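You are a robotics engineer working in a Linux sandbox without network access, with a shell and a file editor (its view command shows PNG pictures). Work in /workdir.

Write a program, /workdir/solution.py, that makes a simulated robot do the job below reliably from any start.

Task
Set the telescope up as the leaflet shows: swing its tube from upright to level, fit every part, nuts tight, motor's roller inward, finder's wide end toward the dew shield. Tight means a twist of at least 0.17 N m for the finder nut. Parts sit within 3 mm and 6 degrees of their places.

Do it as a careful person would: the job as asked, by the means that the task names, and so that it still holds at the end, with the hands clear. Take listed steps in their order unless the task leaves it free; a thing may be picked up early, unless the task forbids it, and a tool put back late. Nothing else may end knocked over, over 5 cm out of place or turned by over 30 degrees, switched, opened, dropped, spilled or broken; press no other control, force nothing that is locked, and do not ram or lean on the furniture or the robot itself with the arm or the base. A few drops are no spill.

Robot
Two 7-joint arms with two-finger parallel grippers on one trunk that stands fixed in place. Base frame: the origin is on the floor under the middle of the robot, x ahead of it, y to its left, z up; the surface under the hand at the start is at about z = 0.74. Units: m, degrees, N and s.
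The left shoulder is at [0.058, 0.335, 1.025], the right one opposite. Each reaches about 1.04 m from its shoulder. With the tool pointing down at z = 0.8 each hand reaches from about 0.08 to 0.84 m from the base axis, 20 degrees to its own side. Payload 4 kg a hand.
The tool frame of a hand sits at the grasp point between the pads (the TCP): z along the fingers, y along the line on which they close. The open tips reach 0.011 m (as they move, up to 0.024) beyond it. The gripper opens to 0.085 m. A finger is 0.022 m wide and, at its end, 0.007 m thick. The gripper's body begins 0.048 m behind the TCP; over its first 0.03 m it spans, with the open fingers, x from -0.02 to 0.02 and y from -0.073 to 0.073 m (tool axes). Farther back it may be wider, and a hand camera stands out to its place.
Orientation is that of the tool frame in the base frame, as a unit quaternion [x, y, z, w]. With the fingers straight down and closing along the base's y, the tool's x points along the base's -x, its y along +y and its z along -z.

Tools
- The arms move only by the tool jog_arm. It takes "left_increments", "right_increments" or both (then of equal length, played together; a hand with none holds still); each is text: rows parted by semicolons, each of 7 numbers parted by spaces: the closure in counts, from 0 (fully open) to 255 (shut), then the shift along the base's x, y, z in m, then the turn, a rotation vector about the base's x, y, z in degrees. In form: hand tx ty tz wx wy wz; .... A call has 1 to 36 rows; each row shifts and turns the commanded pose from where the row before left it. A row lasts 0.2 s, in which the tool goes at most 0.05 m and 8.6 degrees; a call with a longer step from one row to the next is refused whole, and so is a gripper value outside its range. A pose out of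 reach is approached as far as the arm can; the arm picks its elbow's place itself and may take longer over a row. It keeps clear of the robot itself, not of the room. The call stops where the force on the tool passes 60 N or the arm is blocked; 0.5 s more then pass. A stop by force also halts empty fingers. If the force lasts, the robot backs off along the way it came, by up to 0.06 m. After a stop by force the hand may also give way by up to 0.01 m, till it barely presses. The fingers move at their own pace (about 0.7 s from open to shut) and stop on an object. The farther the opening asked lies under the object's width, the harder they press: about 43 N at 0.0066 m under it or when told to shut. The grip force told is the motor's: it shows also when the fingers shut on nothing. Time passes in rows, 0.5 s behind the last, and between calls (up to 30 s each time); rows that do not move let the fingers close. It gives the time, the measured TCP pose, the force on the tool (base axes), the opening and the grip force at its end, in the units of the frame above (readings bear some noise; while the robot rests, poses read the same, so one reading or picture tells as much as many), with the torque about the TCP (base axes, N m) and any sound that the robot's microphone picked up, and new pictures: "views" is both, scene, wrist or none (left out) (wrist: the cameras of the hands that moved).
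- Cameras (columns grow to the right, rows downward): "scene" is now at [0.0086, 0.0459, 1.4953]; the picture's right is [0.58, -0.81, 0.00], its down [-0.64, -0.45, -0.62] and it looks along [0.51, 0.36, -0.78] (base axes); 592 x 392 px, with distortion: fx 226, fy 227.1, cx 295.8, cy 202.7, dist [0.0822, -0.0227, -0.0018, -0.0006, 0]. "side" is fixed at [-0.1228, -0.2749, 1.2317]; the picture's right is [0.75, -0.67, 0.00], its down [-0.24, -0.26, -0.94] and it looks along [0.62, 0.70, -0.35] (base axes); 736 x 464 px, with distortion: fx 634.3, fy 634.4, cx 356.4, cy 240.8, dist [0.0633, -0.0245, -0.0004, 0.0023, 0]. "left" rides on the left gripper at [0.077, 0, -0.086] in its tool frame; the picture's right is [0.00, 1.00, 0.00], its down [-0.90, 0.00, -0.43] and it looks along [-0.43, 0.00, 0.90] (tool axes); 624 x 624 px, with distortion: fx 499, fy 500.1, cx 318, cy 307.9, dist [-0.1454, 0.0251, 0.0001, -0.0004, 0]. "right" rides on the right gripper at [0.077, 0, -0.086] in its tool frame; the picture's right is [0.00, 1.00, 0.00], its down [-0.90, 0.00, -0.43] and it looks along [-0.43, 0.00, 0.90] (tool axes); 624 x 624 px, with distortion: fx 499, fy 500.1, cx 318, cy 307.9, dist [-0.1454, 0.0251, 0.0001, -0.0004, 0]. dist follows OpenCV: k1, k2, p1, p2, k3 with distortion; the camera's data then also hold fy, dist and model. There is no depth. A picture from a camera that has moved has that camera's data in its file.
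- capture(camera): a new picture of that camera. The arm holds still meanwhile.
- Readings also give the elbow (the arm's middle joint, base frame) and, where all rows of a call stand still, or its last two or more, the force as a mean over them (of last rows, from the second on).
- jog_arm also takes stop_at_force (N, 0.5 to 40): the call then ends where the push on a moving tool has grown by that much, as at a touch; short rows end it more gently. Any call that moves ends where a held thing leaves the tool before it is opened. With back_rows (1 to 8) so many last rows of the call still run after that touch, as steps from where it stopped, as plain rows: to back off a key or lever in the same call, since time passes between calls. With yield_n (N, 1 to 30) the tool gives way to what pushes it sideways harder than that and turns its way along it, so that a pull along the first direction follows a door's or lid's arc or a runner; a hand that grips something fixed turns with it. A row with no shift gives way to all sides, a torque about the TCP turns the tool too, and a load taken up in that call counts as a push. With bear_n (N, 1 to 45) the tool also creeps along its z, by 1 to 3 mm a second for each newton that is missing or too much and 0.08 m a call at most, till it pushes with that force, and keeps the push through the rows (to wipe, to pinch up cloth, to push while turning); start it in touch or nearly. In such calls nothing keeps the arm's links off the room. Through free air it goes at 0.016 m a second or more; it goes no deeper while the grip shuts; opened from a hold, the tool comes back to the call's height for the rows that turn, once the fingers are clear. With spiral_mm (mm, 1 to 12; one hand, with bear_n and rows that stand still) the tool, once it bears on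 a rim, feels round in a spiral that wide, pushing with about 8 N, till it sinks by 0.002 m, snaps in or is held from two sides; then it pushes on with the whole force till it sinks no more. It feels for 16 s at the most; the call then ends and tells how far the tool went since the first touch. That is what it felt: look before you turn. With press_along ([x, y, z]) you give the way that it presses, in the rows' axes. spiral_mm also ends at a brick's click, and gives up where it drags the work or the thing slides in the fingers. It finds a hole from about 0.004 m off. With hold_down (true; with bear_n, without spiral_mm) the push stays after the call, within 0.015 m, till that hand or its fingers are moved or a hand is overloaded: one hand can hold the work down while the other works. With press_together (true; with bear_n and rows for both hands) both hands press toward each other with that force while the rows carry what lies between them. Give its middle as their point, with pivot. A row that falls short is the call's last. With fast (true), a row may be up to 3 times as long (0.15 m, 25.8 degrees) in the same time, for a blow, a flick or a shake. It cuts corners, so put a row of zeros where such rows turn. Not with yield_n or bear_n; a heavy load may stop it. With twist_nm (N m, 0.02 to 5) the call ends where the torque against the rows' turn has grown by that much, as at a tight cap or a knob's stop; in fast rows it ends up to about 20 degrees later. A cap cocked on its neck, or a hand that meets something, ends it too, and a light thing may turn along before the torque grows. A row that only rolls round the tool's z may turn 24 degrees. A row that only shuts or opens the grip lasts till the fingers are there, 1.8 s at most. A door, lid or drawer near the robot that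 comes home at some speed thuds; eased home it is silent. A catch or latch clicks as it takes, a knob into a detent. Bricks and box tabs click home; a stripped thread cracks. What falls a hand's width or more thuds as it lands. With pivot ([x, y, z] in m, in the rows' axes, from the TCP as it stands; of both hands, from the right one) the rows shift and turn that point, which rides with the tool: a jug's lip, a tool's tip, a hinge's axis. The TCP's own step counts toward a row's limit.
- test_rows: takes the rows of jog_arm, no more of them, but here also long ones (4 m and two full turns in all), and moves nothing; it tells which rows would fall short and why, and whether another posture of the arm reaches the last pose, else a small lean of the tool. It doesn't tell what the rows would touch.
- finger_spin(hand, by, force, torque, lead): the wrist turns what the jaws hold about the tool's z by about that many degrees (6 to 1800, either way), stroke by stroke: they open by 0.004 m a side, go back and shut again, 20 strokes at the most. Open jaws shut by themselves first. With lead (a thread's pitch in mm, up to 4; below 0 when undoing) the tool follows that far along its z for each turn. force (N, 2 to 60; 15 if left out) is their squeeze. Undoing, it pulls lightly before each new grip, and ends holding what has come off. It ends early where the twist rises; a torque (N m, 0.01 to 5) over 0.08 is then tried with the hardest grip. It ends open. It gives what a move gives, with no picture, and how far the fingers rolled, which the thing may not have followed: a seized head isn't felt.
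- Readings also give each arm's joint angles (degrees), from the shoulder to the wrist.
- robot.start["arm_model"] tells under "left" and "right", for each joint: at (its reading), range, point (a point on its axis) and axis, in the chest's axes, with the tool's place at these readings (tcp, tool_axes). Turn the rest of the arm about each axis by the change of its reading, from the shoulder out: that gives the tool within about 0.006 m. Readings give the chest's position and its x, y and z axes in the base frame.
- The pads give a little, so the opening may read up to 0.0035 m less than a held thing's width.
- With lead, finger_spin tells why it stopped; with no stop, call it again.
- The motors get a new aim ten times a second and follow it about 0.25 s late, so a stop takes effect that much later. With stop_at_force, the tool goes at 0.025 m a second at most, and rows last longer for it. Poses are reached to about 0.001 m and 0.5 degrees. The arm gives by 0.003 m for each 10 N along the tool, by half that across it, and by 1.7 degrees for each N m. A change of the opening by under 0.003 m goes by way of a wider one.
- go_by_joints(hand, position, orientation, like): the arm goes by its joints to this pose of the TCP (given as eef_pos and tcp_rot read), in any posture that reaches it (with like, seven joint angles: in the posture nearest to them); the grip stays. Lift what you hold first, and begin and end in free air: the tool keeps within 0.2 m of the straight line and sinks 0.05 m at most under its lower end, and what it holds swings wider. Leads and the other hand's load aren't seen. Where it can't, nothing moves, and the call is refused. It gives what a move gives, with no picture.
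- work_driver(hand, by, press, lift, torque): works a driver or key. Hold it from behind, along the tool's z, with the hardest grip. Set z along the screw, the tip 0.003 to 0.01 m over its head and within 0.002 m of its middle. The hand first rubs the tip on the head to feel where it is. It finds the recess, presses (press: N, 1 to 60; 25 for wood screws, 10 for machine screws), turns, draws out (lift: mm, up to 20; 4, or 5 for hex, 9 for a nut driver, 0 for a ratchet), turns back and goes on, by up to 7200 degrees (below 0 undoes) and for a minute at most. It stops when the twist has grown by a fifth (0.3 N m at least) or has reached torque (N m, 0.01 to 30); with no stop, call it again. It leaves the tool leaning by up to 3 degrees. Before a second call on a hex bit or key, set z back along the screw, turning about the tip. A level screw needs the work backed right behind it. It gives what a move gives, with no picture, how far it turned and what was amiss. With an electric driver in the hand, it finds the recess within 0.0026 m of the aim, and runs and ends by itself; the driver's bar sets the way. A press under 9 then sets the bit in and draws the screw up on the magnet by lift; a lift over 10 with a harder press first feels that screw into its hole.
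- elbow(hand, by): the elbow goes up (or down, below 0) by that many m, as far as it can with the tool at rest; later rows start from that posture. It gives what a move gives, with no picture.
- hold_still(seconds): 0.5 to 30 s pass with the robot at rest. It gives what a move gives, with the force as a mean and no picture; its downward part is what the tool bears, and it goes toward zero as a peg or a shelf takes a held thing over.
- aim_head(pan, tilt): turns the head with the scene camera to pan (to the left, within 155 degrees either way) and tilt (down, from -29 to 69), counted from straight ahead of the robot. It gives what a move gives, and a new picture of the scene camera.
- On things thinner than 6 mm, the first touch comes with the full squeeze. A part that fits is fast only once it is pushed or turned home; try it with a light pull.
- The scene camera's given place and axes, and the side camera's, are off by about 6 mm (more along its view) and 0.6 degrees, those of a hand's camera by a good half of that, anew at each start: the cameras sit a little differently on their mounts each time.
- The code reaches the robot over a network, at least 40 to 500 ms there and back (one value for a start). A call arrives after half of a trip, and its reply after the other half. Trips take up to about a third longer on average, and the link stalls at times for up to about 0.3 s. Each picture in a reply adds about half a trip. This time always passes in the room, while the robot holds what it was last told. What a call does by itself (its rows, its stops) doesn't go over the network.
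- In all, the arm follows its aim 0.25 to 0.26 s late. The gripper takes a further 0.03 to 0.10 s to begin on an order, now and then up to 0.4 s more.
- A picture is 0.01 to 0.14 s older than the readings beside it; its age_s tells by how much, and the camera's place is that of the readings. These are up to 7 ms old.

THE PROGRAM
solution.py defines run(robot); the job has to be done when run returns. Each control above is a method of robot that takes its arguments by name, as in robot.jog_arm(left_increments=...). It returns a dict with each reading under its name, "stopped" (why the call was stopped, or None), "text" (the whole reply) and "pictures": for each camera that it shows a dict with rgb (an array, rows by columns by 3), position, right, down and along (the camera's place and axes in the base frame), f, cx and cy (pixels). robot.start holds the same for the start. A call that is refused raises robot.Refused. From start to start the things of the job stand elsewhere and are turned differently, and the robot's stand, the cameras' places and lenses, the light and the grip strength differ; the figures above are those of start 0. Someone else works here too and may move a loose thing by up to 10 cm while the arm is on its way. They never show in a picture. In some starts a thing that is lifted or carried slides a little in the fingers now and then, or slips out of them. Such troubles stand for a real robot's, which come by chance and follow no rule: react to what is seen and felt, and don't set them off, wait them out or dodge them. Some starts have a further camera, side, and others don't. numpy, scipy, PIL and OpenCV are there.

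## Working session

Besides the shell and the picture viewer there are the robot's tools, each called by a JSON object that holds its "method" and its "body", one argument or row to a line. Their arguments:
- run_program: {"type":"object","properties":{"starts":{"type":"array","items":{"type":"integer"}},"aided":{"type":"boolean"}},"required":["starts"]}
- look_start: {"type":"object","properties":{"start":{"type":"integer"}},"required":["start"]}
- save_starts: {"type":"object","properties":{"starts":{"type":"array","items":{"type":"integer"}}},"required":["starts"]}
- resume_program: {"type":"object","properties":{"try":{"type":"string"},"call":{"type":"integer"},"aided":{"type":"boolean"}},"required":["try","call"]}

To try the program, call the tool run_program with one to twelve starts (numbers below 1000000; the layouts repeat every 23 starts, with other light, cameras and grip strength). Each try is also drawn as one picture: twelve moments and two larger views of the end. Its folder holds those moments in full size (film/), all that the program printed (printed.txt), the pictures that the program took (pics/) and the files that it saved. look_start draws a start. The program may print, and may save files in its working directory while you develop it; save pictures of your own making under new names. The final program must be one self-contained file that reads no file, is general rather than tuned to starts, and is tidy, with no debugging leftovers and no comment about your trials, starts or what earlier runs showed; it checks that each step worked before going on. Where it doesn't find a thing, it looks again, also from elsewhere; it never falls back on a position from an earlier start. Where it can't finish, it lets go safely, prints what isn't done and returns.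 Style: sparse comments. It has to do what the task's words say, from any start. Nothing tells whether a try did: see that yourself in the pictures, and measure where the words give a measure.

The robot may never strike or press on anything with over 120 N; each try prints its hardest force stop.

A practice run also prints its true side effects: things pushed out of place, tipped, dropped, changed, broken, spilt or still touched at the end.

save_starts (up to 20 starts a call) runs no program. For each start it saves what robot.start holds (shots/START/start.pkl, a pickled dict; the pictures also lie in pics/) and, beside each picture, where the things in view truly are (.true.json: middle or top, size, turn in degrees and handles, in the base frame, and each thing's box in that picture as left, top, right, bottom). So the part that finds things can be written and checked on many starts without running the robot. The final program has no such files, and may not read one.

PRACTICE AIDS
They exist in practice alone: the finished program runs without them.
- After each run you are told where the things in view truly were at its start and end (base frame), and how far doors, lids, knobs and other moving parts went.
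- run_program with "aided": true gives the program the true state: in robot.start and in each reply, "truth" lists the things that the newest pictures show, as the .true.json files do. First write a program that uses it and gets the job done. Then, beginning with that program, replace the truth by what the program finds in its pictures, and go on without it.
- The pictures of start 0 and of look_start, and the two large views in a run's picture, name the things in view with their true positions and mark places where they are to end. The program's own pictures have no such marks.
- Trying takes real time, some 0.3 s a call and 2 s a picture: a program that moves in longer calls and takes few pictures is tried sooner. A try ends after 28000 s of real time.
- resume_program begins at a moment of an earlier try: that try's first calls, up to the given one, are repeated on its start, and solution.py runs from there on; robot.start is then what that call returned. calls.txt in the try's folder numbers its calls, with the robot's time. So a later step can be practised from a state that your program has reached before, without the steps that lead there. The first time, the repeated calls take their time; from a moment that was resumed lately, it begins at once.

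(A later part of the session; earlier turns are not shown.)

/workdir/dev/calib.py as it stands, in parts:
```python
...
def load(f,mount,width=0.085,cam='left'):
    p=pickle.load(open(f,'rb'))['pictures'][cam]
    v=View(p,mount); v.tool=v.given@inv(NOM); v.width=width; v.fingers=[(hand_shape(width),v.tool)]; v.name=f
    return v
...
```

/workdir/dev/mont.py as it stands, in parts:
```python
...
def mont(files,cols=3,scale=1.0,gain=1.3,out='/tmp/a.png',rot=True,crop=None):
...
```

```bash
cd /workdir && cat src/b_model.py src/c_view.py
```

```text
# ---------------------------------------------------------------- models, in mm

def finger_tip(width):
    """How far the finger tips reach beyond the TCP at this opening, in m."""
    return np.sqrt(0.0575 ** 2 - (width / 2 - 0.0057) ** 2) - 0.0332


def prism(half, outline, paint):
    return Hull([(x, y, z) for x in (-half, half) for y, z in outline], paint)


def rod_x(xs, radius, paint, z=0, bore=0.0, rounding=0.0):
    return Ring((xs[0], 0, z), (xs[1], 0, z), radius, paint, bore, rounding)


def rod_y(ys, radius, paint, rounding=0.0):
    return Ring((0, ys[0], 0), (0, ys[1], 0), radius, paint, 0, rounding)


@functools.lru_cache(maxsize=None)
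def hand_at(opening):
    """The fingers at an opening in whole mm, and balls that cover the whole hand and wrist."""
    w, t = opening / 2, finger_tip(opening * MM) / MM
    knuckle = (69 - 0.2 * (42.5 - w), -88 + 0.55 * (42.5 - w))
    pad = ((w, t), (w + 7, t), (w + 12, t - 22), (w + 12, t - 37.5), (w, t - 37.5))
    follower = ((w + 1, t - 37), (w + 14, t - 33), (w + 31, t - 47), (w + 31, t - 58), (w + 1, t - 52))
    links = ((w + 1, t - 43), (w + 12, t - 39), (w + 31, t - 52), knuckle, (30, -92), (6, -78))
    pads, others = [], [box((-20, 20), (-35, 35), (-97, -60), 'hand')]
    for s in (-1, 1):
        pads.append(prism(11, [(s * y, z) for y, z in pad], 'hand'))
        others += [prism(half, [(s * y, z) for y, z in side], 'hand') for half, side in ((14, follower), (19.5, links))]
    bulk = [box((63, 99), (-17, 17), (-111, -77), 'hand'), box((35, 70), (-8, 8), (-124, -98), 'hand'),
            box((35, 80), (-47, 47), (-163, -133), 'hand'), box((-55, -29), (-14, 14), (-118, -79), 'hand'),
            disc(38, (-135, -96), 'hand')]
    groups = [(np.vstack([s.surface(step * MM) for s in solids]), radius)
              for solids, step, radius in ((pads, 5, 0), (others, 10, 2), (bulk, 12, 5))]
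    groups.append((np.outer(np.arange(-150, -310, -15), Z) * MM, 47))
    return (Shape(pads + others), np.vstack([P for P, _ in groups]),
            np.concatenate([np.full(len(P), r * MM) for P, r in groups]))


def hand_shape(width):
    return hand_at(int(round(width / MM)))[0]


# The stand's frame: origin under the middle of its plate, x away from its front, y along the level tube to its rear.
BLUE_CUP, GREEN_CUP, KEYPAD_TRAY, BATTERY_TRAY, MOTOR_TRAY = (-48, -70), (-48, -128), (-47.6, -4.1), (-47.6, 128.4), (-38.3, 52.7)
PLATE, MOTOR_FLOOR, PIVOT = 16, 178.5, (40, 0, 200)
STAND = Shape(
    [block(180, 320, (0, PLATE), 'slate', rounding=2),
     disc(20, (PLATE, 42), 'blue', *BLUE_CUP, 16.7, 0.8), disc(20, (PLATE, 42), 'green', *GREEN_CUP, 16.7, 0.8),
     block(24, 24, (PLATE, 174), 'slate', *MOTOR_TRAY, 1.5), block(45.5, 49.6, (174, MOTOR_FLOOR), 'slate', *MOTOR_TRAY)]
    + fence(72, 42.5, 3, (PLATE, 23), 'black', *KEYPAD_TRAY) + fence(60, 35.6, 3, (PLATE, 26), 'black', *BATTERY_TRAY)
    + fence(39.5, 43.6, 3, (MOTOR_FLOOR, 186.3), 'slate', *MOTOR_TRAY)
    + [Hull([(x, s * y, z) for x in xs for s in (-1, 1) for y, z in ((40, PLATE), (19, 204), (9, 215))], 'slate')
       for xs in ((-2, 6), (74, 82))])

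# The tube's frame: origin at the pivot, with the stand's axes when the tube is level.
STUD, PEG, DIAGONAL, RAIL, PEG_FOOT, FLANGE, CELL_END = 48, -95, 145, 30, 28, -120, -160
TUBE = Shape(
    [rod_y((96, -115), 24, 'white'), rod_y((-115, FLANGE), 28.7, 'black', 1), rod_y((FLANGE, CELL_END), 25.2, 'black', 1.5),
     rod_x((-52, -46), 44.7, 'brass', rounding=1), rod_y((96, 103), 25, 'black'), rod_y((103, 127), 15.4, 'steel'),
     rod_x((-30, 30), 9, 'black', -15), block(23.4, 123.5, (20, RAIL), 'black', rounding=1),
     block(23.4, 25.6, (20, PEG_FOOT), 'black', 0, PEG, 1), disc(3.9, (PEG_FOOT, 56), 'steel', 0, PEG, rounding=1.5),
     disc(3, (RAIL, 49), 'steel', 0, STUD), disc(3, (RAIL, 49), 'steel', 0, -STUD),
     Hull([(x, y, z) for x in (-19, 19) for y, z in ((127, 21), (165, 21), (165, 11), (137, -18), (127, -18))], 'black'),
     disc(19.8, (21, 45), 'steel', 0, DIAGONAL, 16.3, 0.8)]
    + [rod_y((y - 7.6, y + 7.6), 26.2, 'black', 0.8) for y in (-STUD, 0, STUD)])

# The board under the stand with its cradle and socket, and the room, in the stand's first frame.
BOARD_TOP = 9
BOARD = Shape([block(320, 720, (-BOARD_TOP, 0), 'wood', -45, 0), block(40, 50, (0, 9), 'wood', 70, 265),
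               block(17, 27, (0, 12), 'wood', -40, 265)])
TABLE = Shape([box((-330, 450), (-1500, 900), (-60, -BOARD_TOP), 'wood')])


def eyepiece(height, paint):
    return Shape([disc(15.85, (0, 22), 'steel', rounding=1), disc(18, (22, height - 6), paint, rounding=1.4),
                  disc(16.9, (height - 6, height), 'black', bore=11)])


KEYPAD = Shape([block(70, 40, (0, 20), 'white', rounding=4.2)]
               + [disc(3.9, (20, 21), 'red', x, y) for x, y in ((13, 0), (-13, 0), (0, 11), (0, -11))])
BATTERY = Shape([block(58, 34, (0, 34), 'yellow', rounding=3.2)])
MOTOR = Shape([block(22, 42, (0, 42), 'black', rounding=3.5), rod_x((19, 25), 2.5, 'steel', 21),
               rod_x((25, 33), 7, 'orange', 21, rounding=1)]
              + [block(8, 42, (0, 42), 'alloy', x, rounding=3) for x in (-15, 15)])
DEW_SHIELD = Shape([rod_x((-30, 30), 29.3, 'black', bore=26, rounding=0.5)])
COUNTERWEIGHT = Shape([disc(16, (0, 22), 'steel', bore=4.4, rounding=0.6)])
BRACKET = Shape([block(122, 24, (0, 6), 'orange', rounding=0.6)] + fence(21, 11, 3, (6, 29), 'orange')
                + [disc(3.5, (5.8, 6.02), 'hole', s * STUD) for s in (-1, 1)])
NUT = Shape([disc(7.5, (0, 4), 'brass', bore=3), disc(12.5, (4, 14.5), 'brass', bore=3, rounding=0.5)])
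FINDER = Shape([block(20, 10, (0, 24), 'black', rounding=1), rod_x((-40.3, 22), 10.2, 'white', 32, rounding=0.9),
                rod_x((22, 44.3), 13.2, 'black', 32, rounding=0.9), rod_x((-52.4, -40.3), 6.8, 'black', 32, rounding=0.9)])
BARLOW = Shape([disc(15.85, (0, 23), 'steel', rounding=1), disc(19.7, (23, 37), 'black'),
                disc(19.7, (37, 60), 'black', bore=16.2)])


# ---------------------------------------------------------------- pictures and edge fitting

class Mount:
    """Where a camera really sits, relative to the place that its pictures give."""

    def __init__(self):
        self.pose = np.eye(4)


class View:
    def __init__(self, picture, mount, tool=None, width=None):
        axes = np.column_stack([picture['right'], picture['down'], picture['along']])
        self.given = frame(Rotation.from_matrix(axes).as_matrix(), picture['position'])
        self.mount, self.tool, self.width = mount, tool, width
        self.f = np.array([picture['f'], picture.get('fy', picture['f'])])
        self.centre = np.array([picture['cx'], picture['cy']])
        self.dist = np.array(picture.get('dist', np.zeros(5)), float)
        self.rgb = np.asarray(picture['rgb'])[..., :3]
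        self.size = np.array(self.rgb.shape[1::-1])
        image = cv2.GaussianBlur(self.rgb.astype(np.float32), (0, 0), 0.7)
        self.tone = np.sqrt(image * np.float32(120 / max(np.median(image[..., 1]), 30)) + 12)
        self.fingers = [(hand_shape(width), tool)] if tool is not None else []

    @property
    def pose(self):
        return self.given @ self.mount.pose

    @property
    def eye(self):
        return self.pose[:3, 3]

    def warp(self, q):
        k1, k2, p1, p2, k3 = self.dist
        x, y = q[..., 0], q[..., 1]
        r = np.minimum(x * x + y * y, 2.5)
        g = 1 + r * (k1 + r * (k2 + r * k3))
        return np.stack([x * g + 2 * p1 * x * y + p2 * (r + 2 * x * x),
                         y * g + p1 * (r + 2 * y * y) + 2 * p2 * x * y], -1)

    def project(self, P):
        Q = apply(inv(self.pose), P)
        return self.warp(Q[..., :2] / np.maximum(Q[..., 2:], 1e-4)) * self.f + self.centre

    def rays(self, uv):
        goal = (np.asarray(uv, float) - self.centre) / self.f
        q = goal.copy()
        for _ in range(8):
            q += goal - self.warp(q)
        return unit(np.concatenate([q, np.ones_like(q[..., :1])], -1)) @ self.pose[:3, :3].T

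    def inside(self, uv, margin=3):
        return ((uv > margin) & (uv < self.size - 1 - margin)).all(-1)

    def on_level(self, uv, z):
        d = self.rays(uv)
        return self.eye + d * ((z - self.eye[2]) / np.minimum(d[..., 2], -1e-3))[..., None]

    def sees(self, P, blockers, slack=1.5 * MM):
        """Which points lie in the picture with none of the (shape, pose) blockers before them."""
        seen = self.inside(self.project(P))
        for shape, T in list(blockers) + self.fingers:
            to = P[seen] - self.eye
            if len(to):
                seen[seen] = shape.cast(T, self.eye, unit(to))[0] > np.linalg.norm(to, axis=1) - slack
        return seen


def lookup(image, uv):
    flat = uv.reshape(-1, uv.shape[-2], 2).astype(np.float32)
    out = cv2.remap(image, flat[..., 0], flat[..., 1], cv2.INTER_LINEAR, borderMode=cv2.BORDER_REPLICATE)
    return out.reshape(uv.shape[:-1] + image.shape[2:])


class Outline:
    """The visible edges of a shape in one view, each with the picture's edges found across it."""

    def __init__(self, view, shape, T, blockers, span, step=None):
        self.view = view
        distance = np.linalg.norm(apply(T, shape.middle) - view.eye)
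        step = step or max(3 * distance / view.f[0], shape.reach / 60)
        local, tangent, shown = shape.edges(apply(inv(T), view.eye), step)
        keep = np.flatnonzero(view.sees(apply(T, local), [(shape, T)], 0.3 * MM))
        keep = keep[view.sees(apply(T, local[keep]), blockers, 3 * MM)]
        uv = view.project(apply(T, local[keep]))
        along = unit(view.project(apply(T, local[keep] + 1e-4 * tangent[keep])) - uv)
        across = along[:, ::-1] * [1, -1]
        (da, ia, na), (db, ib, nb) = [shape.cast(T, view.eye, view.rays(uv + s * across)) for s in (-0.8, 0.8)]
        apart = np.abs(np.minimum(da, 9) - np.minimum(db, 9)) > 5 * MM
        trust = np.where(shape.paints[ia] != shape.paints[ib], 1.0, 0.35 * (apart | ((na * nb).sum(1) < 0.8)))
        real = trust > 0
        self.index, self.local, self.trust = keep[real], shown[keep][real], trust[real]
        self.uv, self.across = view.project(apply(T, self.local)), across[real]
        self.peaks, self.strength = self.scan(along[real], span)

    def scan(self, along, span):
        if not len(along):
            return np.zeros((0, 1)), np.zeros((0, 1))
        steps = np.arange(-span - 2, span + 3)
        line = self.uv[:, None] + steps[:, None] * self.across[:, None]
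        tone = sum(lookup(self.view.tone, line + s * along[:, None]) for s in (-1.3, 0, 1.3)) / 3
        change = (tone[:, 2:] - tone[:, :-2]) / 2
        grey = change.mean(2, keepdims=True)
        g = np.sqrt(grey[..., 0] ** 2 + 3 * ((change - grey) ** 2).mean(2))
        left, mid, right = g[:, :-2], g[:, 1:-1], g[:, 2:]
        peaks = steps[2:-2] + 0.5 * (left - right) / np.minimum(left - 2 * mid + right, -1e-6)
        strength = np.where((mid > left) & (mid >= right), mid ** 2 / (mid ** 2 + 0.22 ** 2), 0)
        return np.where(strength > 0, peaks, 0), strength * np.sqrt(mid / (mid.max(1, keepdims=True) + 1e-6))

    def offset(self, P):
        return ((self.view.project(P) - self.uv) * self.across).sum(1)

    def match(self, T, sigma):
        """Per sample: the pixels to the likely edge, and how sure that match is."""
        gap = self.peaks - self.offset(apply(T, self.local))[:, None]
        like = self.strength * np.exp(-0.5 * (gap / sigma) ** 2)
        total = like.sum(1)
        return (like * gap).sum(1) / (total + 1e-9), total / (total + 0.25)

    def slopes(self, T):
        """Pixels across each edge per metre that its point moves."""
        P = apply(T, self.local)
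        here = self.offset(P)
        return P, np.stack([self.offset(P + 1e-5 * e) - here for e in np.eye(3)], 1) / 1e-5

    def support(self, T, sigma=1.2):
        gap = self.peaks - self.offset(apply(T, self.local))[:, None]
        return (self.strength * np.exp(-0.5 * (gap / sigma) ** 2)).max(1)
```

```bash
cd /workdir && cat src/e_arm.py dev/build.py dev/calib.py dev/mont.py
```

```text
# ---------------------------------------------------------------- the arm

class Trouble(Exception):
    """A step did not work."""


class Dropped(Trouble):
    """The held part left the fingers."""


class Kinematics:
    def __init__(self, start, side):
        model = start['arm_model'][side]
        chest = frame(np.array(start['chest axes'], float).T, start['chest position'])
        self.zero = np.radians(model['at'])
        self.limits = np.radians(np.array(model['range']) + np.outer([8, 8, 8, 4, 8, 5, 8], [1, -1]))
        self.limits[3, 0] = np.radians(22)
        self.points, self.axes = apply(chest, model['point']), unit(np.array(model['axis']) @ chest[:3, :3].T)
        self.tool = chest @ frame(Rotation.from_matrix(np.array(model['tool_axes']).T).as_matrix(), model['tcp'])
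        self.cross = np.array([np.cross(a, np.eye(3)).T for a in self.axes])
        self.shoulder = self.points[1]

    def chain(self, Q):
        """Joint points, joint axes and tool poses for rows of joint angles."""
        n = len(Q)
        R, t = np.tile(np.eye(3), (n, 1, 1)), np.zeros((n, 3))
        points, axes = np.empty((n, 7, 3)), np.empty((n, 7, 3))
        for j, K in enumerate(self.cross):
            points[:, j], axes[:, j] = R @ self.points[j] + t, R @ self.axes[j]
            a = (Q[:, j] - self.zero[j])[:, None, None]
            R = R @ (np.eye(3) + np.sin(a) * K + (1 - np.cos(a)) * (K @ K))
            t = points[:, j] - R @ self.points[j]
        tools = np.tile(np.eye(4), (n, 1, 1))
        tools[:, :3, :3], tools[:, :3, 3] = R @ self.tool[:3, :3], R @ self.tool[:3, 3] + t
        return points, axes, tools

    def settle(self, T, Q, rounds=20):
        """From each row of Q, the joint angles that reach T with the third joint kept; and which do."""
        Q, free = np.array(Q, float), [0, 1, 3, 4, 5, 6]
        for _ in range(rounds):
            points, axes, tools = self.chain(Q)
            error = np.c_[T[:3, 3] - tools[:, :3, 3],
                          0.3 * Rotation.from_matrix(T[:3, :3] @ tools[:, :3, :3].transpose(0, 2, 1)).as_rotvec()]
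            reached = np.abs(error).max(1) < 1e-4
            if reached.all():
                break
            J = np.concatenate([np.cross(axes, tools[:, None, :3, 3] - points), 0.3 * axes], 2)[:, free]
            step = np.linalg.solve(J @ J.transpose(0, 2, 1) + 1e-4 * np.eye(6), J @ error[..., None])[..., 0]
            Q[:, free] += step / np.maximum(1, np.abs(step).max(1, keepdims=True) / 0.7)
        return Q, reached

    def allowed(self, Q):
        return ((Q >= self.limits[:, 0]) & (Q <= self.limits[:, 1])).all(-1)

    def strain(self, Q):
        room = np.minimum(Q - self.limits[:, 0], self.limits[:, 1] - Q)
        straight_wrist = np.maximum(0, 1 - np.abs(Q[..., 5]) / 0.35)
        return (np.abs(Q[..., 2]) + 0.4 * np.abs(Q[..., 4]) + 1.5 * straight_wrist + (Q[..., 5] < 0)
                + (np.maximum(0, 1 - room / 0.3) ** 2).sum(-1))

    def postures(self, T):
        """Joint angles that reach T with the elbow up, the easiest first."""
        wrist = T[:3, 3] - 0.31 * T[:3, 2] - self.shoulder
        reach = np.linalg.norm(wrist)
        if not 0.245 < reach < 0.73:
            return []
        bend = np.arccos(np.clip((reach ** 2 - 0.42 ** 2 - 0.314 ** 2) / (2 * 0.42 * 0.314), -1, 1))
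        lean = np.arccos(wrist[2] / reach) - np.arcsin(0.314 * np.sin(bend) / reach)
        seeds = np.array([[-np.arctan2(wrist[1], wrist[0]), lean, swivel, bend, 0, 0.9, 0]
                          for swivel in (0, -0.5, 0.5, -1, 1)])
        _, axes, tools = self.chain(seeds)
        for seed, axis, tool in zip(seeds, axes, tools):
            x = align(T[:3, 2], tool[:3, 2]) @ T[:3, 0]
            seed[6] = np.arctan2(np.cross(tool[:3, 0], x) @ axis[6], tool[:3, 0] @ x)
        Q, reached = self.settle(T, seeds)
        Q = np.vstack([Q[reached], Q[reached] * [1, 1, 1, 1, 1, -1, 1] + np.pi * np.array([0, 0, 0, 0, 1, 0, 1])])
        Q = (Q + np.pi) % (2 * np.pi) - np.pi
        Q = Q[self.allowed(Q) & (np.abs(Q[:, 4]) < 2.1)]
        return list(Q[np.argsort(self.strain(Q))])

    def near(self, T, q):
        """The joint angles for T that continue from q, or None."""
        Q, reached = self.settle(T, [q])
        return Q[0] if reached[0] and self.allowed(Q[0]) and np.abs(Q[0] - q).max() < 1.2 else None


def closure(width):
    return int(np.clip(round(np.interp(width, [0.0001, 0.0284, 0.0524, 0.085], [255, 170, 100, 0])), 0, 255))


class Arm:
    """The left arm's readings and plain moves."""

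    def __init__(self, robot):
        self.robot, self.reading = robot, dict(robot.start)
        self.kinematics = Kinematics(robot.start, 'left')
        self.mount = Mount()
        self.camera = inv(self.tool) @ View(robot.start['pictures']['left'], self.mount).given
        self.grip = closure(self.width)

    @property
    def tool(self):
        return frame(Rotation.from_quat(self.reading['left_tcp_rot']).as_matrix(), self.reading['left_eef_pos'])

    @property
    def joints(self):
        return np.radians(self.reading['left_joint angles'])

    @property
    def width(self):
        return self.reading['left_width']

    @property
    def force(self):
        return np.array(self.reading['left_wrist_force'])

    def call(self, control, **arguments):
        try:
            reply = getattr(self.robot, control)(**arguments)
        except self.robot.Refused as refusal:
            raise Trouble(f'{control} was refused: {refusal}')
        self.reading.update(reply)
        return reply

    def rows(self, poses, pace, spin):
        rows, last = [], self.tool
        for T in poses:
            step = difference(T, last)
            step[3:] = np.degrees(step[3:])
            n = int(max(1, np.ceil(np.linalg.norm(step[:3]) / pace), np.ceil(np.linalg.norm(step[3:]) / spin)))
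            rows += [f'{self.grip} ' + ' '.join(f'{v:.6f}' for v in step / n)] * n
            last = T
        return rows

    def jog(self, rows, **options):
        """Plays the rows; returns why they were stopped, or None."""
        for i in range(0, len(rows), 36):
            stopped = self.call('jog_arm', left_increments=';'.join(rows[i:i + 36]), **options)['stopped']
            if stopped:
                return stopped
        return None

    def follow(self, poses, pace=0.045, spin=8.4, **options):
        return self.jog(self.rows(poses, pace, spin), **options)

    def still(self, count):
        return [f'{self.grip} 0 0 0 0 0 0'] * count

    def set_grip(self, counts):
        self.grip = counts
        self.jog(self.still(1))

    def view(self):
        picture = self.robot.capture(camera='left')['pictures']['left']
        return View(picture, self.mount, self.tool, self.width)
import sys,glob
files=sorted(glob.glob('/workdir/src/[a-y]_*.py'))
src=''.join(open(f).read() for f in files)
open('/workdir/dev/lib.py','w').write("import os; os.environ['OMP_NUM_THREADS']=os.environ['OPENBLAS_NUM_THREADS']='1'\n"+src)
open('/workdir/solution.py','w').write(src+''.join('\n\n'+open(f).read() for f in sys.argv[1:]))
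"""parametric model fitting (dev)"""
import os; os.environ['OMP_NUM_THREADS']=os.environ['OPENBLAS_NUM_THREADS']='1'
import sys,pickle,glob
import numpy as np,cv2
exec(''.join(open(f'/workdir/src/{n}').read() for n in ('a_geom.py','b_model.py','c_view.py')))
NOM=frame(np.array([[0,1,0],[-0.9022,0,-0.4313],[-0.4313,0,0.9022]]).T,[0.077,0,-0.086])
def load(f,mount,width=0.085,cam='left'):
    p=pickle.load(open(f,'rb'))['pictures'][cam]
    v=View(p,mount); v.tool=v.given@inv(NOM); v.width=width; v.fingers=[(hand_shape(width),v.tool)]; v.name=f
    return v
def draw(v,items,scale=2,crop=None,gain=1.5,blockers=None,dots=False):
    im=cv2.resize((255*np.clip(v.rgb[...,::-1]/255.*gain,0,1)**0.75).astype('uint8'),None,fx=scale,fy=scale,interpolation=cv2.INTER_CUBIC)
    U=[]
    for sh,T in items:
        o=Outline(v,sh,T,[i for i in (blockers or items) if i[0] is not sh],3)
        s=o.support(T) if len(o.uv) else []
        for u,k in zip(o.uv,s):
            cv2.circle(im,tuple(np.round(((u+0.5)*scale-0.5)*16).astype(int)),12,(0,255,0) if k>0.35 else (255,0,255),-1,cv2.LINE_AA,4)
        U.append(o.uv)
    if crop is True:
        U=np.vstack(U); crop=(*np.maximum(U.min(0)-12,0).astype(int),*(U.max(0)+12).astype(int))
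    if crop: im=im[int(crop[1]*scale):int(crop[3]*scale),int(crop[0]*scale):int(crop[2]*scale)]
    return cv2.rotate(im,cv2.ROTATE_180)
def show(ims,cols=None,out='/tmp/a.png'):
    cols=cols or len(ims); rows=[]
    for i in range(0,len(ims),cols):
        r=ims[i:i+cols]; H=max(x.shape[0] for x in r)
        rows.append(np.hstack([cv2.copyMakeBorder(x,0,H-x.shape[0],0,4,0) for x in r]))
    W=max(r.shape[1] for r in rows)
    cv2.imwrite(out,np.vstack([cv2.copyMakeBorder(r,0,4,0,W-r.shape[1],0) for r in rows]))
def pfit(build,P,free,views,mounts=(),sigmas=(6,4,3,2,1.5,1.2,1,1),step=1.937e-3,prior=5.0):
    """build(P,view)-> list of (shape,T); free: names; mounts: list of Mount to free"""
    P=dict(P); P0=dict(P); n=len(free)+6*len(mounts)
    def key(s): return (s.corners.tobytes(),s.rounding) if isinstance(s,Hull) else (s.middle.tobytes(),s.half,s.radius,s.bore,s.rounding)
    def one(s,eye):
        t=Shape.__new__(Shape); t.solids=[s]; return t.edges(eye,step)[2]
    def pts(items,v,idx,items0,cache):
        out=[]
        for j,((sh,T),i,(sh0,T0)) in enumerate(zip(items,idx,items0)):
            eye=apply(inv(T0),v.eye)
            if j not in cache: cache[j]=[one(s,eye) for s in sh0.solids]
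            L=[]
            for s,s0,b in zip(sh.solids,sh0.solids,cache[j]):
                if key(s)!=key(s0):
                    c=one(s,eye)
                    if c.shape==b.shape: b=c
                L.append(b)
            out.append(apply(T,np.vstack(L)[i]))
        return out
    for sg in sigmas:
        base=build(P); pert=[build({**P,k:P[k]+0.002}) for k in free]
        Js=[];gs=[]
        for v in views:
            items=base(v)
            os=[Outline(v,sh,T,[i for i in items if i[0] is not sh],int(2.5*sg+2),step) for sh,T in items]
            idx=[o.index for o in os]
            cache={}; dP=[pts(b(v),v,idx,items,cache) for b in pert]
            for j,(o,(sh,T)) in enumerate(zip(os,items)):
                if not len(o.uv): continue
                W,S=o.slopes(T); J=np.zeros((len(W),n))
                for k in range(len(free)): J[:,k]=((dP[k][j]-W)*S).sum(1)/0.002
                if v.mount in mounts:
                    m=len(free)+6*list(mounts).index(v.mount); R=v.given[:3,:3]
                    J[:,m:m+3]=-S@R*1e-3; J[:,m+3:m+6]=-np.cross(W-v.eye,S)@R*np.radians(1)
                J[np.abs(J)>300]=0
                Js.append(J); gs.append((o.peaks,o.strength,o.trust))
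        J=np.vstack(Js); pk=np.vstack([g[0] for g in gs]); st=np.vstack([g[1] for g in gs]); tr=np.concatenate([g[2] for g in gs])
        x=np.zeros(n); pw=np.r_[np.full(len(free),1/prior**2),np.full(6*len(mounts),1/25.)]
        x0=np.r_[[P0[k]-P[k] for k in free],np.zeros(6*len(mounts))]
        for it in range(40):
            gap=pk-(J@x)[:,None]; like=st*np.exp(-0.5*(gap/sg)**2); tot=like.sum(1)
            r=(like*gap).sum(1)/(tot+1e-9); w=tr*tot/(tot+0.25)/sg**2/6
            H=(J*w[:,None]).T@J+np.diag(pw)
            x+=np.linalg.solve(H,(J*w[:,None]).T@r+pw*(x0-x))
        for k,name in enumerate(free): P[name]+=x[k]
        for i,m in enumerate(mounts):
            y=x[len(free)+6*i:][:6]; m.pose=nudged(m.pose,np.r_[y[:3]*1e-3,np.radians(y[3:])])
    sd=np.sqrt(np.diag(np.linalg.inv(H)))
    print(' '.join(f'{k}={P[k]:.2f}({s:.2f})' for k,s in zip(free,sd)))
    for m in mounts: print('mount',np.round(m.pose[:3,3]*1e3,2),np.round(np.degrees(rotvec(m.pose)),3))
    print('rms',np.sqrt((w*r*r).sum()/w.sum()),'support',like.max(1).mean())
    return P
import cv2,numpy as np,sys
def mont(files,cols=3,scale=1.0,gain=1.3,out='/tmp/a.png',rot=True,crop=None):
    ims=[]
    for f in files:
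        im=cv2.imread(f) if isinstance(f,str) else f
        if rot: im=cv2.rotate(im,cv2.ROTATE_180)
        if crop: im=im[crop[1]:crop[3],crop[0]:crop[2]]
        im=(255*np.clip(im/255.*gain,0,1)**0.85).astype('uint8')
        im=cv2.resize(im,None,fx=scale,fy=scale,interpolation=cv2.INTER_CUBIC if scale>1 else cv2.INTER_AREA)
        if isinstance(f,str): cv2.putText(im,f.split('/')[-1][:-4],(3,12),0,0.45,(0,255,255),1)
        ims.append(im)
    H=max(i.shape[0] for i in ims); W=max(i.shape[1] for i in ims)
    ims=[cv2.copyMakeBorder(i,0,H-i.shape[0],0,W-i.shape[1],0) for i in ims]
    while len(ims)%cols: ims.append(np.zeros_like(ims[0]))
    cv2.imwrite(out,np.vstack([np.hstack(ims[i:i+cols]) for i in range(0,len(ims),cols)]))
if __name__=='__main__':
    mont(sys.argv[3:],int(sys.argv[1]),float(sys.argv[2]))
```

```bash
cd /workdir && ls runs/004_start0 runs/004_start0/* runs/005_start0 runs/006_start0 shots/0 shots/0/pics | head -150; cat dev/base0.py; cat dev/fit3.py
```

```text
runs/004_start0/calls.txt
runs/004_start0/film.png
runs/004_start0/leaf0.pkl
runs/004_start0/leaf0.png
runs/004_start0/leaf1.pkl
runs/004_start0/leaf1.png
runs/004_start0/leaf2.pkl
runs/004_start0/leaf2.png
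runs/004_start0/leaf3.pkl
runs/004_start0/leaf3.png
runs/004_start0/leaf4.pkl
runs/004_start0/leaf4.png
runs/004_start0/leaf5.pkl
runs/004_start0/leaf5.png
runs/004_start0/leaf6.pkl
runs/004_start0/leaf6.png
runs/004_start0/printed.txt
runs/004_start0/solution.py

runs/004_start0:
calls.txt
film
film.png
leaf0.pkl
leaf0.png
leaf1.pkl
leaf1.png
leaf2.pkl
leaf2.png
leaf3.pkl
leaf3.png
leaf4.pkl
leaf4.png
leaf5.pkl
leaf5.png
leaf6.pkl
leaf6.png
pics
printed.txt
solution.py

runs/004_start0/film:
00_0s.png
01_0s.png
02_6s.png
03_6s.png
04_6s.png
05_6s.png
06_13s.png
07_13s.png
08_13s.png
09_13s.png
10_18s.png
11_18s.png

runs/004_start0/pics:
000_left.json
000_left.png
000_right.json
000_right.png
000_scene.json
000_scene.png
000_side.json
000_side.png
003_left.json
003_left.png
006_left.json
006_left.png
008_left.json
008_left.png
010_left.json
010_left.png
013_left.json
013_left.png
015_left.json
015_left.png
017_left.json
017_left.png

runs/005_start0:
calls.txt
film
film.png
pics
printed.txt
solution.py
v00.pkl
v00.png
v01.pkl
v01.png
v02.pkl
v02.png
v03.pkl
v03.png
v04.pkl
v04.png
v05.pkl
v05.png
v06.pkl
v06.png
v07.pkl
v07.png
v08.pkl
v08.png
v09.pkl
v09.png
v10.pkl
v10.png
v11.pkl
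v11.png
v12.pkl
v12.png
v13.pkl
v13.png
v14.pkl
v14.png
v15.pkl
v15.png
v16.pkl
v16.png
v17.pkl
v17.png

runs/006_start0:
calls.txt
f_0.pkl
f_0.png
f_100.pkl
f_100.png
f_170.pkl
f_170.png
f_255.pkl
f_255.png
film
film.png
g0.pkl
g0.png
g1_0.pkl
g1_0.png
g1_100.pkl
g1_100.png
g1_170.pkl
g1_170.png
g1_255.pkl
g1_255.png
pics
printed.txt
solution.py
v00.pkl
v00.png
import numpy as np, cv2, pickle
from scipy.spatial.transform import Rotation as Rot
def RV(v): return Rot.from_rotvec(np.radians(v)).as_matrix()
DOWN=np.diag([-1.,1,-1])
CAMP=np.array([0.077,0,-0.086]); CAMR=np.array([[0,1,0],[-0.9022,0,-0.4313],[-0.4313,0,0.9022]]).T
class B:
    def __init__(s,robot):
        s.r=robot; s.last=robot.start; s.g={'left':0,'right':0}; s.n=0
    def pose(s,h):
        return np.array(s.last[h+'_eef_pos']),Rot.from_quat(s.last[h+'_tcp_rot']).as_matrix()
    def move(s,h,p,R=None,g=None,step=0.04,astep=8,**kw):
        p0,R0=s.pose(h)
        if R is None: R=R0
        if g is not None: s.g[h]=g
        d=np.array(p)-p0; w=np.degrees(Rot.from_matrix(R@R0.T).as_rotvec())
        n=int(max(1,np.ceil(np.linalg.norm(d)/step),np.ceil(np.linalg.norm(w)/astep)))
        row='%d %.5f %.5f %.5f %.3f %.3f %.3f'%(s.g[h],*(d/n),*(w/n))
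        while n>0:
            k=min(n,36); n-=k
            s.last=s.r.jog_arm(**{h+'_increments':';'.join([row]*k)},**kw)
        p1,R1=s.pose(h)
        print(h,'->',np.round(p,4),'err',np.round((p1-p)*1000,1),np.round(np.degrees(Rot.from_matrix(R1@R.T).as_rotvec()),1),s.last['stopped'],s.last[h+'_joint angles'])
        return s.last
    def camto(s,h,target,along,dist,xhint):
        a=np.array(along,float); a/=np.linalg.norm(a)
        r=np.cross(xhint,a); r/=np.linalg.norm(r); d=np.cross(a,r)
        Rc=np.stack([r,d,a],1); R=Rc@CAMR.T
        p=np.array(target)-a*dist-R@CAMP
        return s.move(h,p,R)
    def snap(s,c,name):
        o=s.r.capture(camera=c); pic=o['pictures'][c]
        pickle.dump(o,open(name+'.pkl','wb'))
        cv2.imwrite(name+'.png',pic['rgb'][...,::-1])
        return pic
from calib import *
_,mp=pickle.load(open('stand2.pkl','rb')); m=Mount(); m.pose=mp
L=lambda r,i:load(f'../runs/00{r}_start0/{i if isinstance(i,str) else "v%02d"%i}.pkl',m)
rx=lambda a,b,r,c,z,bore=0,rounding=0:Ring((a,0,z),(b,0,z),r,c,bore,rounding)
def pose(P,c,yaw,R=np.eye(3)): return frame(turn(Z,yaw+P['yaw'])@R,np.array(c)+np.array([P['x'],P['y'],P['z']])*MM)
def go(name,P,f,c,yaw,V,fixed=(),R=np.eye(3),sym=False):
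    P=dict(P,x=0,y=0,z=0,yaw=0); print(name)
    def build(P):
        s=Shape(f(type('p',(),P))); T=pose(P,c,yaw,R); return lambda v:[(s,T)]
    P=pfit(build,P,['x','y']+([] if sym else ['yaw']),V,sigmas=(5,3,2),step=0.737e-3,prior=1)
    P=pfit(build,P,[k for k in P if k not in fixed and not(sym and k=='yaw')],V,sigmas=(2,1.5,1,1),step=0.737e-3,prior=2)
eye=lambda c,h:lambda p:[disc(15.85,(0,p.bh),'steel',rounding=1),disc(p.r,(p.bh,p.h1),c,rounding=p.q),disc(p.cr,(p.h1,h),'black',bore=p.cb,rounding=p.q2)]
go('red',dict(bh=21,r=18.2,h1=60,cr=17,cb=11,q=1.5,q2=0.5),eye('red',66),[0.445,0.115,0.749],0,[L(5,17),L(6,'f_100'),L(5,9),L(6,4),L(6,'f_255')],sym=True)
go('barlow',dict(bh=22,r2=19.8,cb=16.3,q=1),lambda p:[disc(15.85,(0,p.bh),'steel',rounding=1),disc(p.r2,(p.bh,38),'black',rounding=p.q),disc(p.r2,(38,60),'black',bore=p.cb,rounding=p.q)],[0.422,0.371,0.749],0,[L(5,1),L(5,0),L(5,2),L(6,5),L(6,1),L(6,0),L(6,4)],sym=True)
go('motor',dict(l=38,bl=22,rr=6.5,r0=25,r1=33,q=2.5,q2=2.5,bw=41),lambda p:[block(p.bl,p.bw,(21-p.bw/2,21+p.bw/2),'black',rounding=p.q2),box((p.bl/2,p.l/2),(-21,21),(0,42),'alloy',p.q),box((-p.l/2,-p.bl/2),(-21,21),(0,42),'alloy',p.q),rx(p.l/2,p.r0,2.5,'steel',21),rx(p.r0,p.r1,p.rr,'orange',21,0,1)],[0.3944,0.6955,0.749],-68,[L(5,13),L(5,12)])
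go('keypad',dict(h=20,a=13,b=11,r=3.6,q=3,bh=21.5),lambda p:[block(70,40,(0,p.h),'white',rounding=p.q)]+[disc(p.r,(p.h,p.bh),'red',x,y) for x,y in ((p.a,0),(-p.a,0),(0,p.b),(0,-p.b))],[0.395,0.575,0.749],90,[L(5,14),L(5,0),L(5,2),L(5,13),L(6,2),L(6,5)])
go('battery',dict(q=3),lambda p:[block(58,34,(0,34),'yellow',rounding=p.q)],[0.361,0.765,0.749],-33,[L(5,12),L(5,13)])
go('dew',dict(l=60,r=29.3,q=0.7),lambda p:[rx(-p.l/2,p.l/2,p.r,'black',0,26,p.q)],[0.62,0.725,0.7815],90,[L(6,6),L(6,7),L(5,0),L(6,3)])
go('finder',dict(fl=20,az=32,r=10.2,wr=13.2,w0=22,w1=44,e0=-40,e1=-52,er=6.8,q=1),lambda p:[block(p.fl,10,(0,24),'black',rounding=p.q),rx(p.e0,p.w0,p.r,'white',p.az,0,p.q),rx(p.w0,p.w1,p.wr,'black',p.az,0,p.q),rx(p.e1,p.e0,p.er,'black',p.az,0,p.q)],[0.521,0.884,0.74],88,[L(5,10),L(5,11),L(6,2)])
```

View /workdir/start0/pics/000_scene.png

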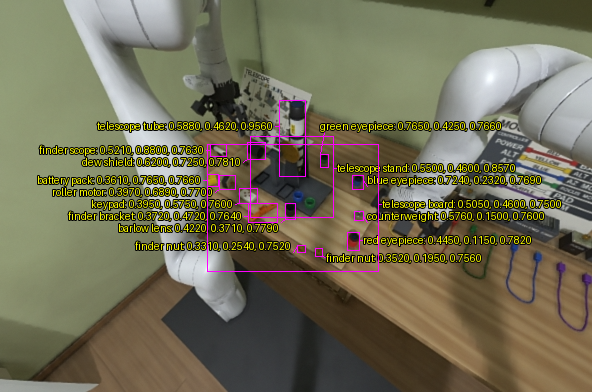

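View /workdir/start0/pics/000_side.png

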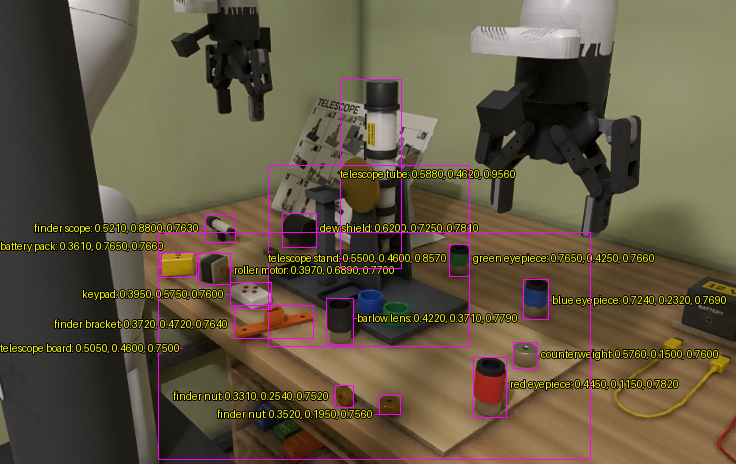

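```bash
cd /workdir && rm -f /tmp/a.png && python3 dev/mont.py 3 1.0 runs/004_start0/leaf{1,2,3,4,5,6}.png && python3 -c "
import pickle
s=pickle.load(open('shots/0/start.pkl','rb'))
print(s.keys()); print(s['arm_model']['left']); print({k:v for k,v in s['pictures']['left'].items() if k!='rgb'}); print(s['text'][:1500])
"; cat shots/0/pics/000_scene.true.json | head -c 1500
```

```text
dict_keys(['stopped', 'text', 'time_s', 'left_eef_pos', 'left_tcp_rot', 'left_wrist_force', 'left_torque', 'left_width', 'left_gripper_force', 'left_joint angles', 'left_elbow', 'right_eef_pos', 'right_tcp_rot', 'right_wrist_force', 'right_torque', 'right_width', 'right_gripper_force', 'right_joint angles', 'right_elbow', 'chest position', 'chest axes', 'head pan, tilt', 'pictures', 'arm_model'])
{'at': [-20.41, 16.74, 22.51, 83.18, -6.4, 81.35, -136.98], 'range': [[-175.0, 175.0], [-126.0, 126.0], [-175.0, 175.0], [2.0, 145.0], [-175.0, 175.0], [-117.0, 117.0], [-175.0, 175.0]], 'point': [[0.06, 0.33, -0.1284], [0.0581, 0.335, 0.0], [0.1127, 0.3621, 0.2015], [0.1737, 0.3786, 0.4022], [0.3286, 0.5145, 0.3702], [0.4053, 0.5858, 0.3542], [0.4054, 0.5857, 0.1868]], 'axis': [[0.0, 0.0, -1.0], [-0.3488, 0.9372, 0.0], [0.2699, 0.1005, 0.9576], [-0.6658, 0.738, 0.1103], [0.7228, 0.6745, -0.1504], [-0.6823, 0.7311, 0.0], [0.0, 0.0, -1.0]], 'slides': [False, False, False, False, False, False, False], 'tcp': [0.4054, 0.5857, 0.0447], 'tool_axes': [[-1.0, 0.0, 0.0], [0.0, 1.0, 0.0], [0.0, 0.0, -1.0]]}
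{'position': array([0.3284, 0.5858, 1.1559]), 'right': array([ 5.e-04,  1.e+00, -4.e-04]), 'down': array([ 9.022e-01, -3.000e-04,  4.313e-01]), 'along': array([ 4.313e-01, -6.000e-04, -9.022e-01]), 'f': 499.0, 'cx': 318.0, 'cy': 307.9, 'fy': 500.1, 'dist': array([-1.454e-01,  2.510e-02,  1.000e-04, -4.000e-04,  0.000e+00]), 'model': 'radial', 'age_s': 0.037}
time_s: 0.0
left_eef_pos: [0.4054, 0.5856, 1.0694]
left_tcp_rot: [0.0, 1.0, 0.0, 0.0]
left_wrist_force: [0.1, -0.1, 1.2]
left_torque: [0.01, 0.03, -0.01]
left_width: 0.085
left_gripper_force: 0.1
left_joint angles: [-20.4, 16.7, 22.5, 83.2, -6.4, 81.3, -137.0]
left_elbow: [0.1728, 0.3791, 1.4294]
right_eef_pos: [0.3755, 0.0231, 1.0486]
right_tcp_rot: [0.0, 1.0, 0.0, 0.0]
right_wrist_force: [0.3, 0.1, -0.5]
right_torque: [0.0, 0.02, 0.02]
right_width: 0.0852
right_gripper_force: 0.1
right_joint angles: [50.5, 22.8, 3.7, 77.1, -1.5, 80.1, 133.2]
right_elbow: [0.1688, -0.2072, 1.4145]
chest position: [-0.0001, -0.0, 1.0247]
chest axes: [[1.0, 0.0, 0.0], [0.0, 1.0, 0.0], [0.0, 0.0, 1.0]]
head pan, tilt: [35.4, 51.5]
{"time_s": 0.0, "things": [{"name": "roller motor", "centre": [0.397, 0.689, 0.77], "size": [0.042, 0.052, 0.042], "yaw": -158.0, "tilt": 0, "foot_top_z": [0.749, 0.791], "box": [219, 175, 235, 189]}, {"name": "battery pack", "centre": [0.361, 0.765, 0.766], "size": [0.034, 0.058, 0.034], "yaw": -123.0, "tilt": 0, "foot_top_z": [0.749, 0.783], "box": [207, 174, 218, 186]}, {"name": "keypad", "centre": [0.395, 0.575, 0.76], "size": [0.04, 0.07, 0.022], "yaw": 0.0, "tilt": 0, "foot_top_z": [0.749, 0.771], "box": [239, 188, 257, 203]}, {"name": "blue eyepiece", "centre": [0.724, 0.232, 0.769], "size": [0.037, 0.037, 0.058], "yaw": -163.0, "tilt": 0, "foot_top_z": [0.74, 0.798], "box": [352, 175, 363, 189]}, {"name":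 "green eyepiece", "centre": [0.765, 0.425, 0.766], "size": [0.037, 0.037, 0.052], "yaw": 141.0, "tilt": 0, "foot_top_z": [0.74, 0.792], "box": [320, 154, 328, 167]}, {"name": "red eyepiece", "centre": [0.445, 0.115, 0.782], "size": [0.037, 0.037, 0.066], "yaw": 139.0, "tilt": 0, "foot_top_z": [0.749, 0.815], "box": [347, 232, 359, 250]}, {"name": "barlow lens", "centre": [0.422, 0.371, 0.779], "size": [0.04, 0.04, 0.06], "yaw": -166.0, "tilt": 0, "foot_top_z": [0.749, 0.809], "box": [285, 203, 295, 219]}, {"name": "counterweight", "centre": [0.576, 0.15, 0.76], "size": [0.032, 0.032, 0.022], "yaw": 7.0, "tilt": 0, "foot_top_z": [0.749, 0.771], "box": [354, 211, 363, 220]}, {"name": "dew shield", "centre": [0.62, 0.725, 0.781], "size": [0.059, 0.059, 0.06], "yaw": -4.
```

View /tmp/a.png

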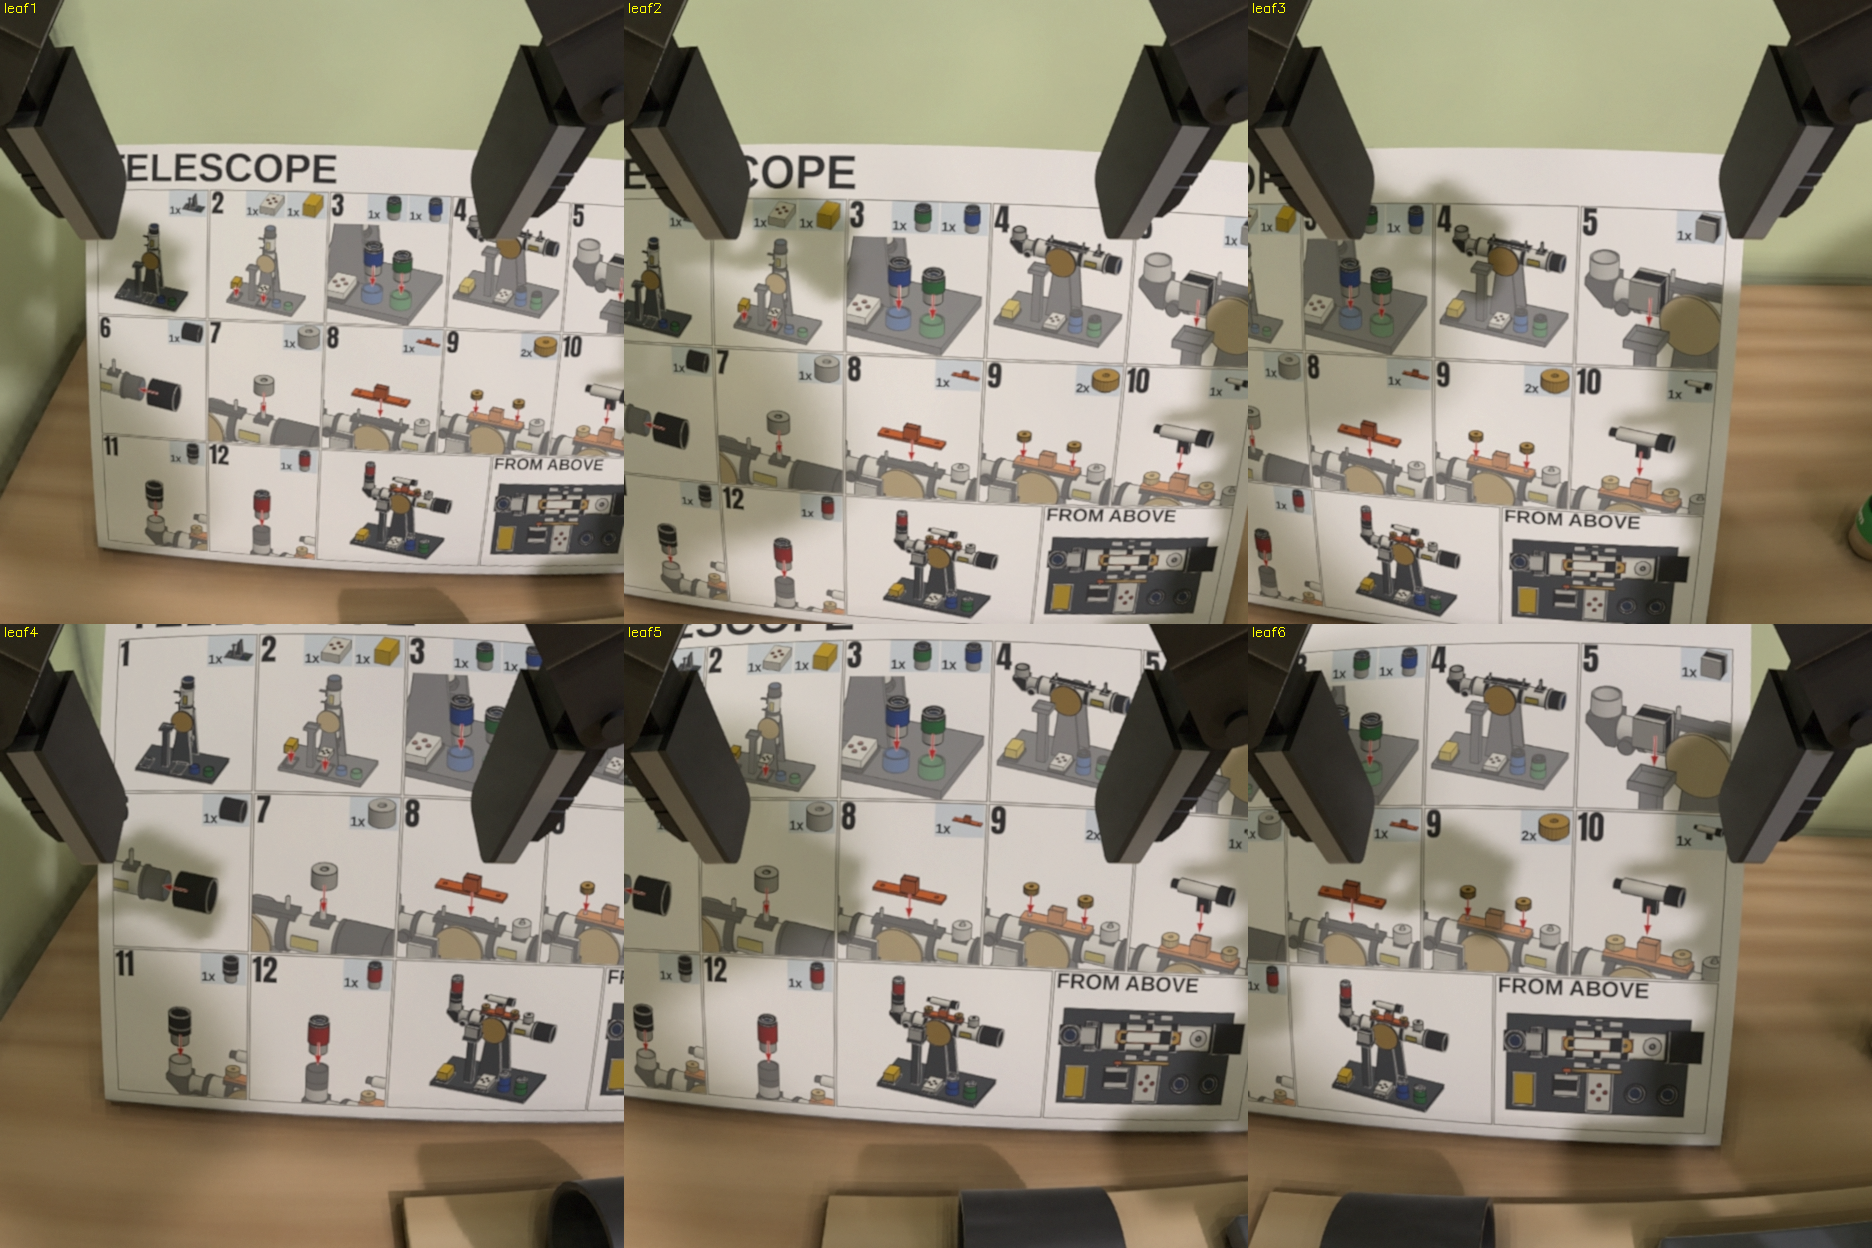

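```bash
cd /workdir && rm -f /tmp/a.png && cat > /tmp/m.py <<'EOF'
import sys; sys.path.insert(0,'/workdir/dev')
from mont import mont
mont([f'/workdir/runs/005_start0/v{i}.png' for i in (12,13,14,15,16,17)],3,1.0)
EOF
python3 /tmp/m.py; python3 - <<'EOF'
import json,glob
for s in range(23):
    T={}
    for f in glob.glob(f'/workdir/shots/{s}/pics/*.true.json'):
        for t in json.load(open(f))['things']: T[t['name']]=t
    st=T['telescope stand']['centre']; l=T.get('telescope leaflet') or [v for k,v in T.items() if 'leaflet' in k][0]
    import pickle; S=pickle.load(open(f'/workdir/shots/{s}/start.pkl','rb'))
    print(s,st[:2],[round(a-b,3) for a,b in zip(l['centre'],st)][:2],l['yaw'],l['size'],S['left_eef_pos'],S['right_eef_pos'],S['head pan, tilt'],'side' in S['pictures'])
EOF
```

```text
Traceback (most recent call last):
  File "<stdin>", line 6, in <module>
IndexError: list index out of range
```

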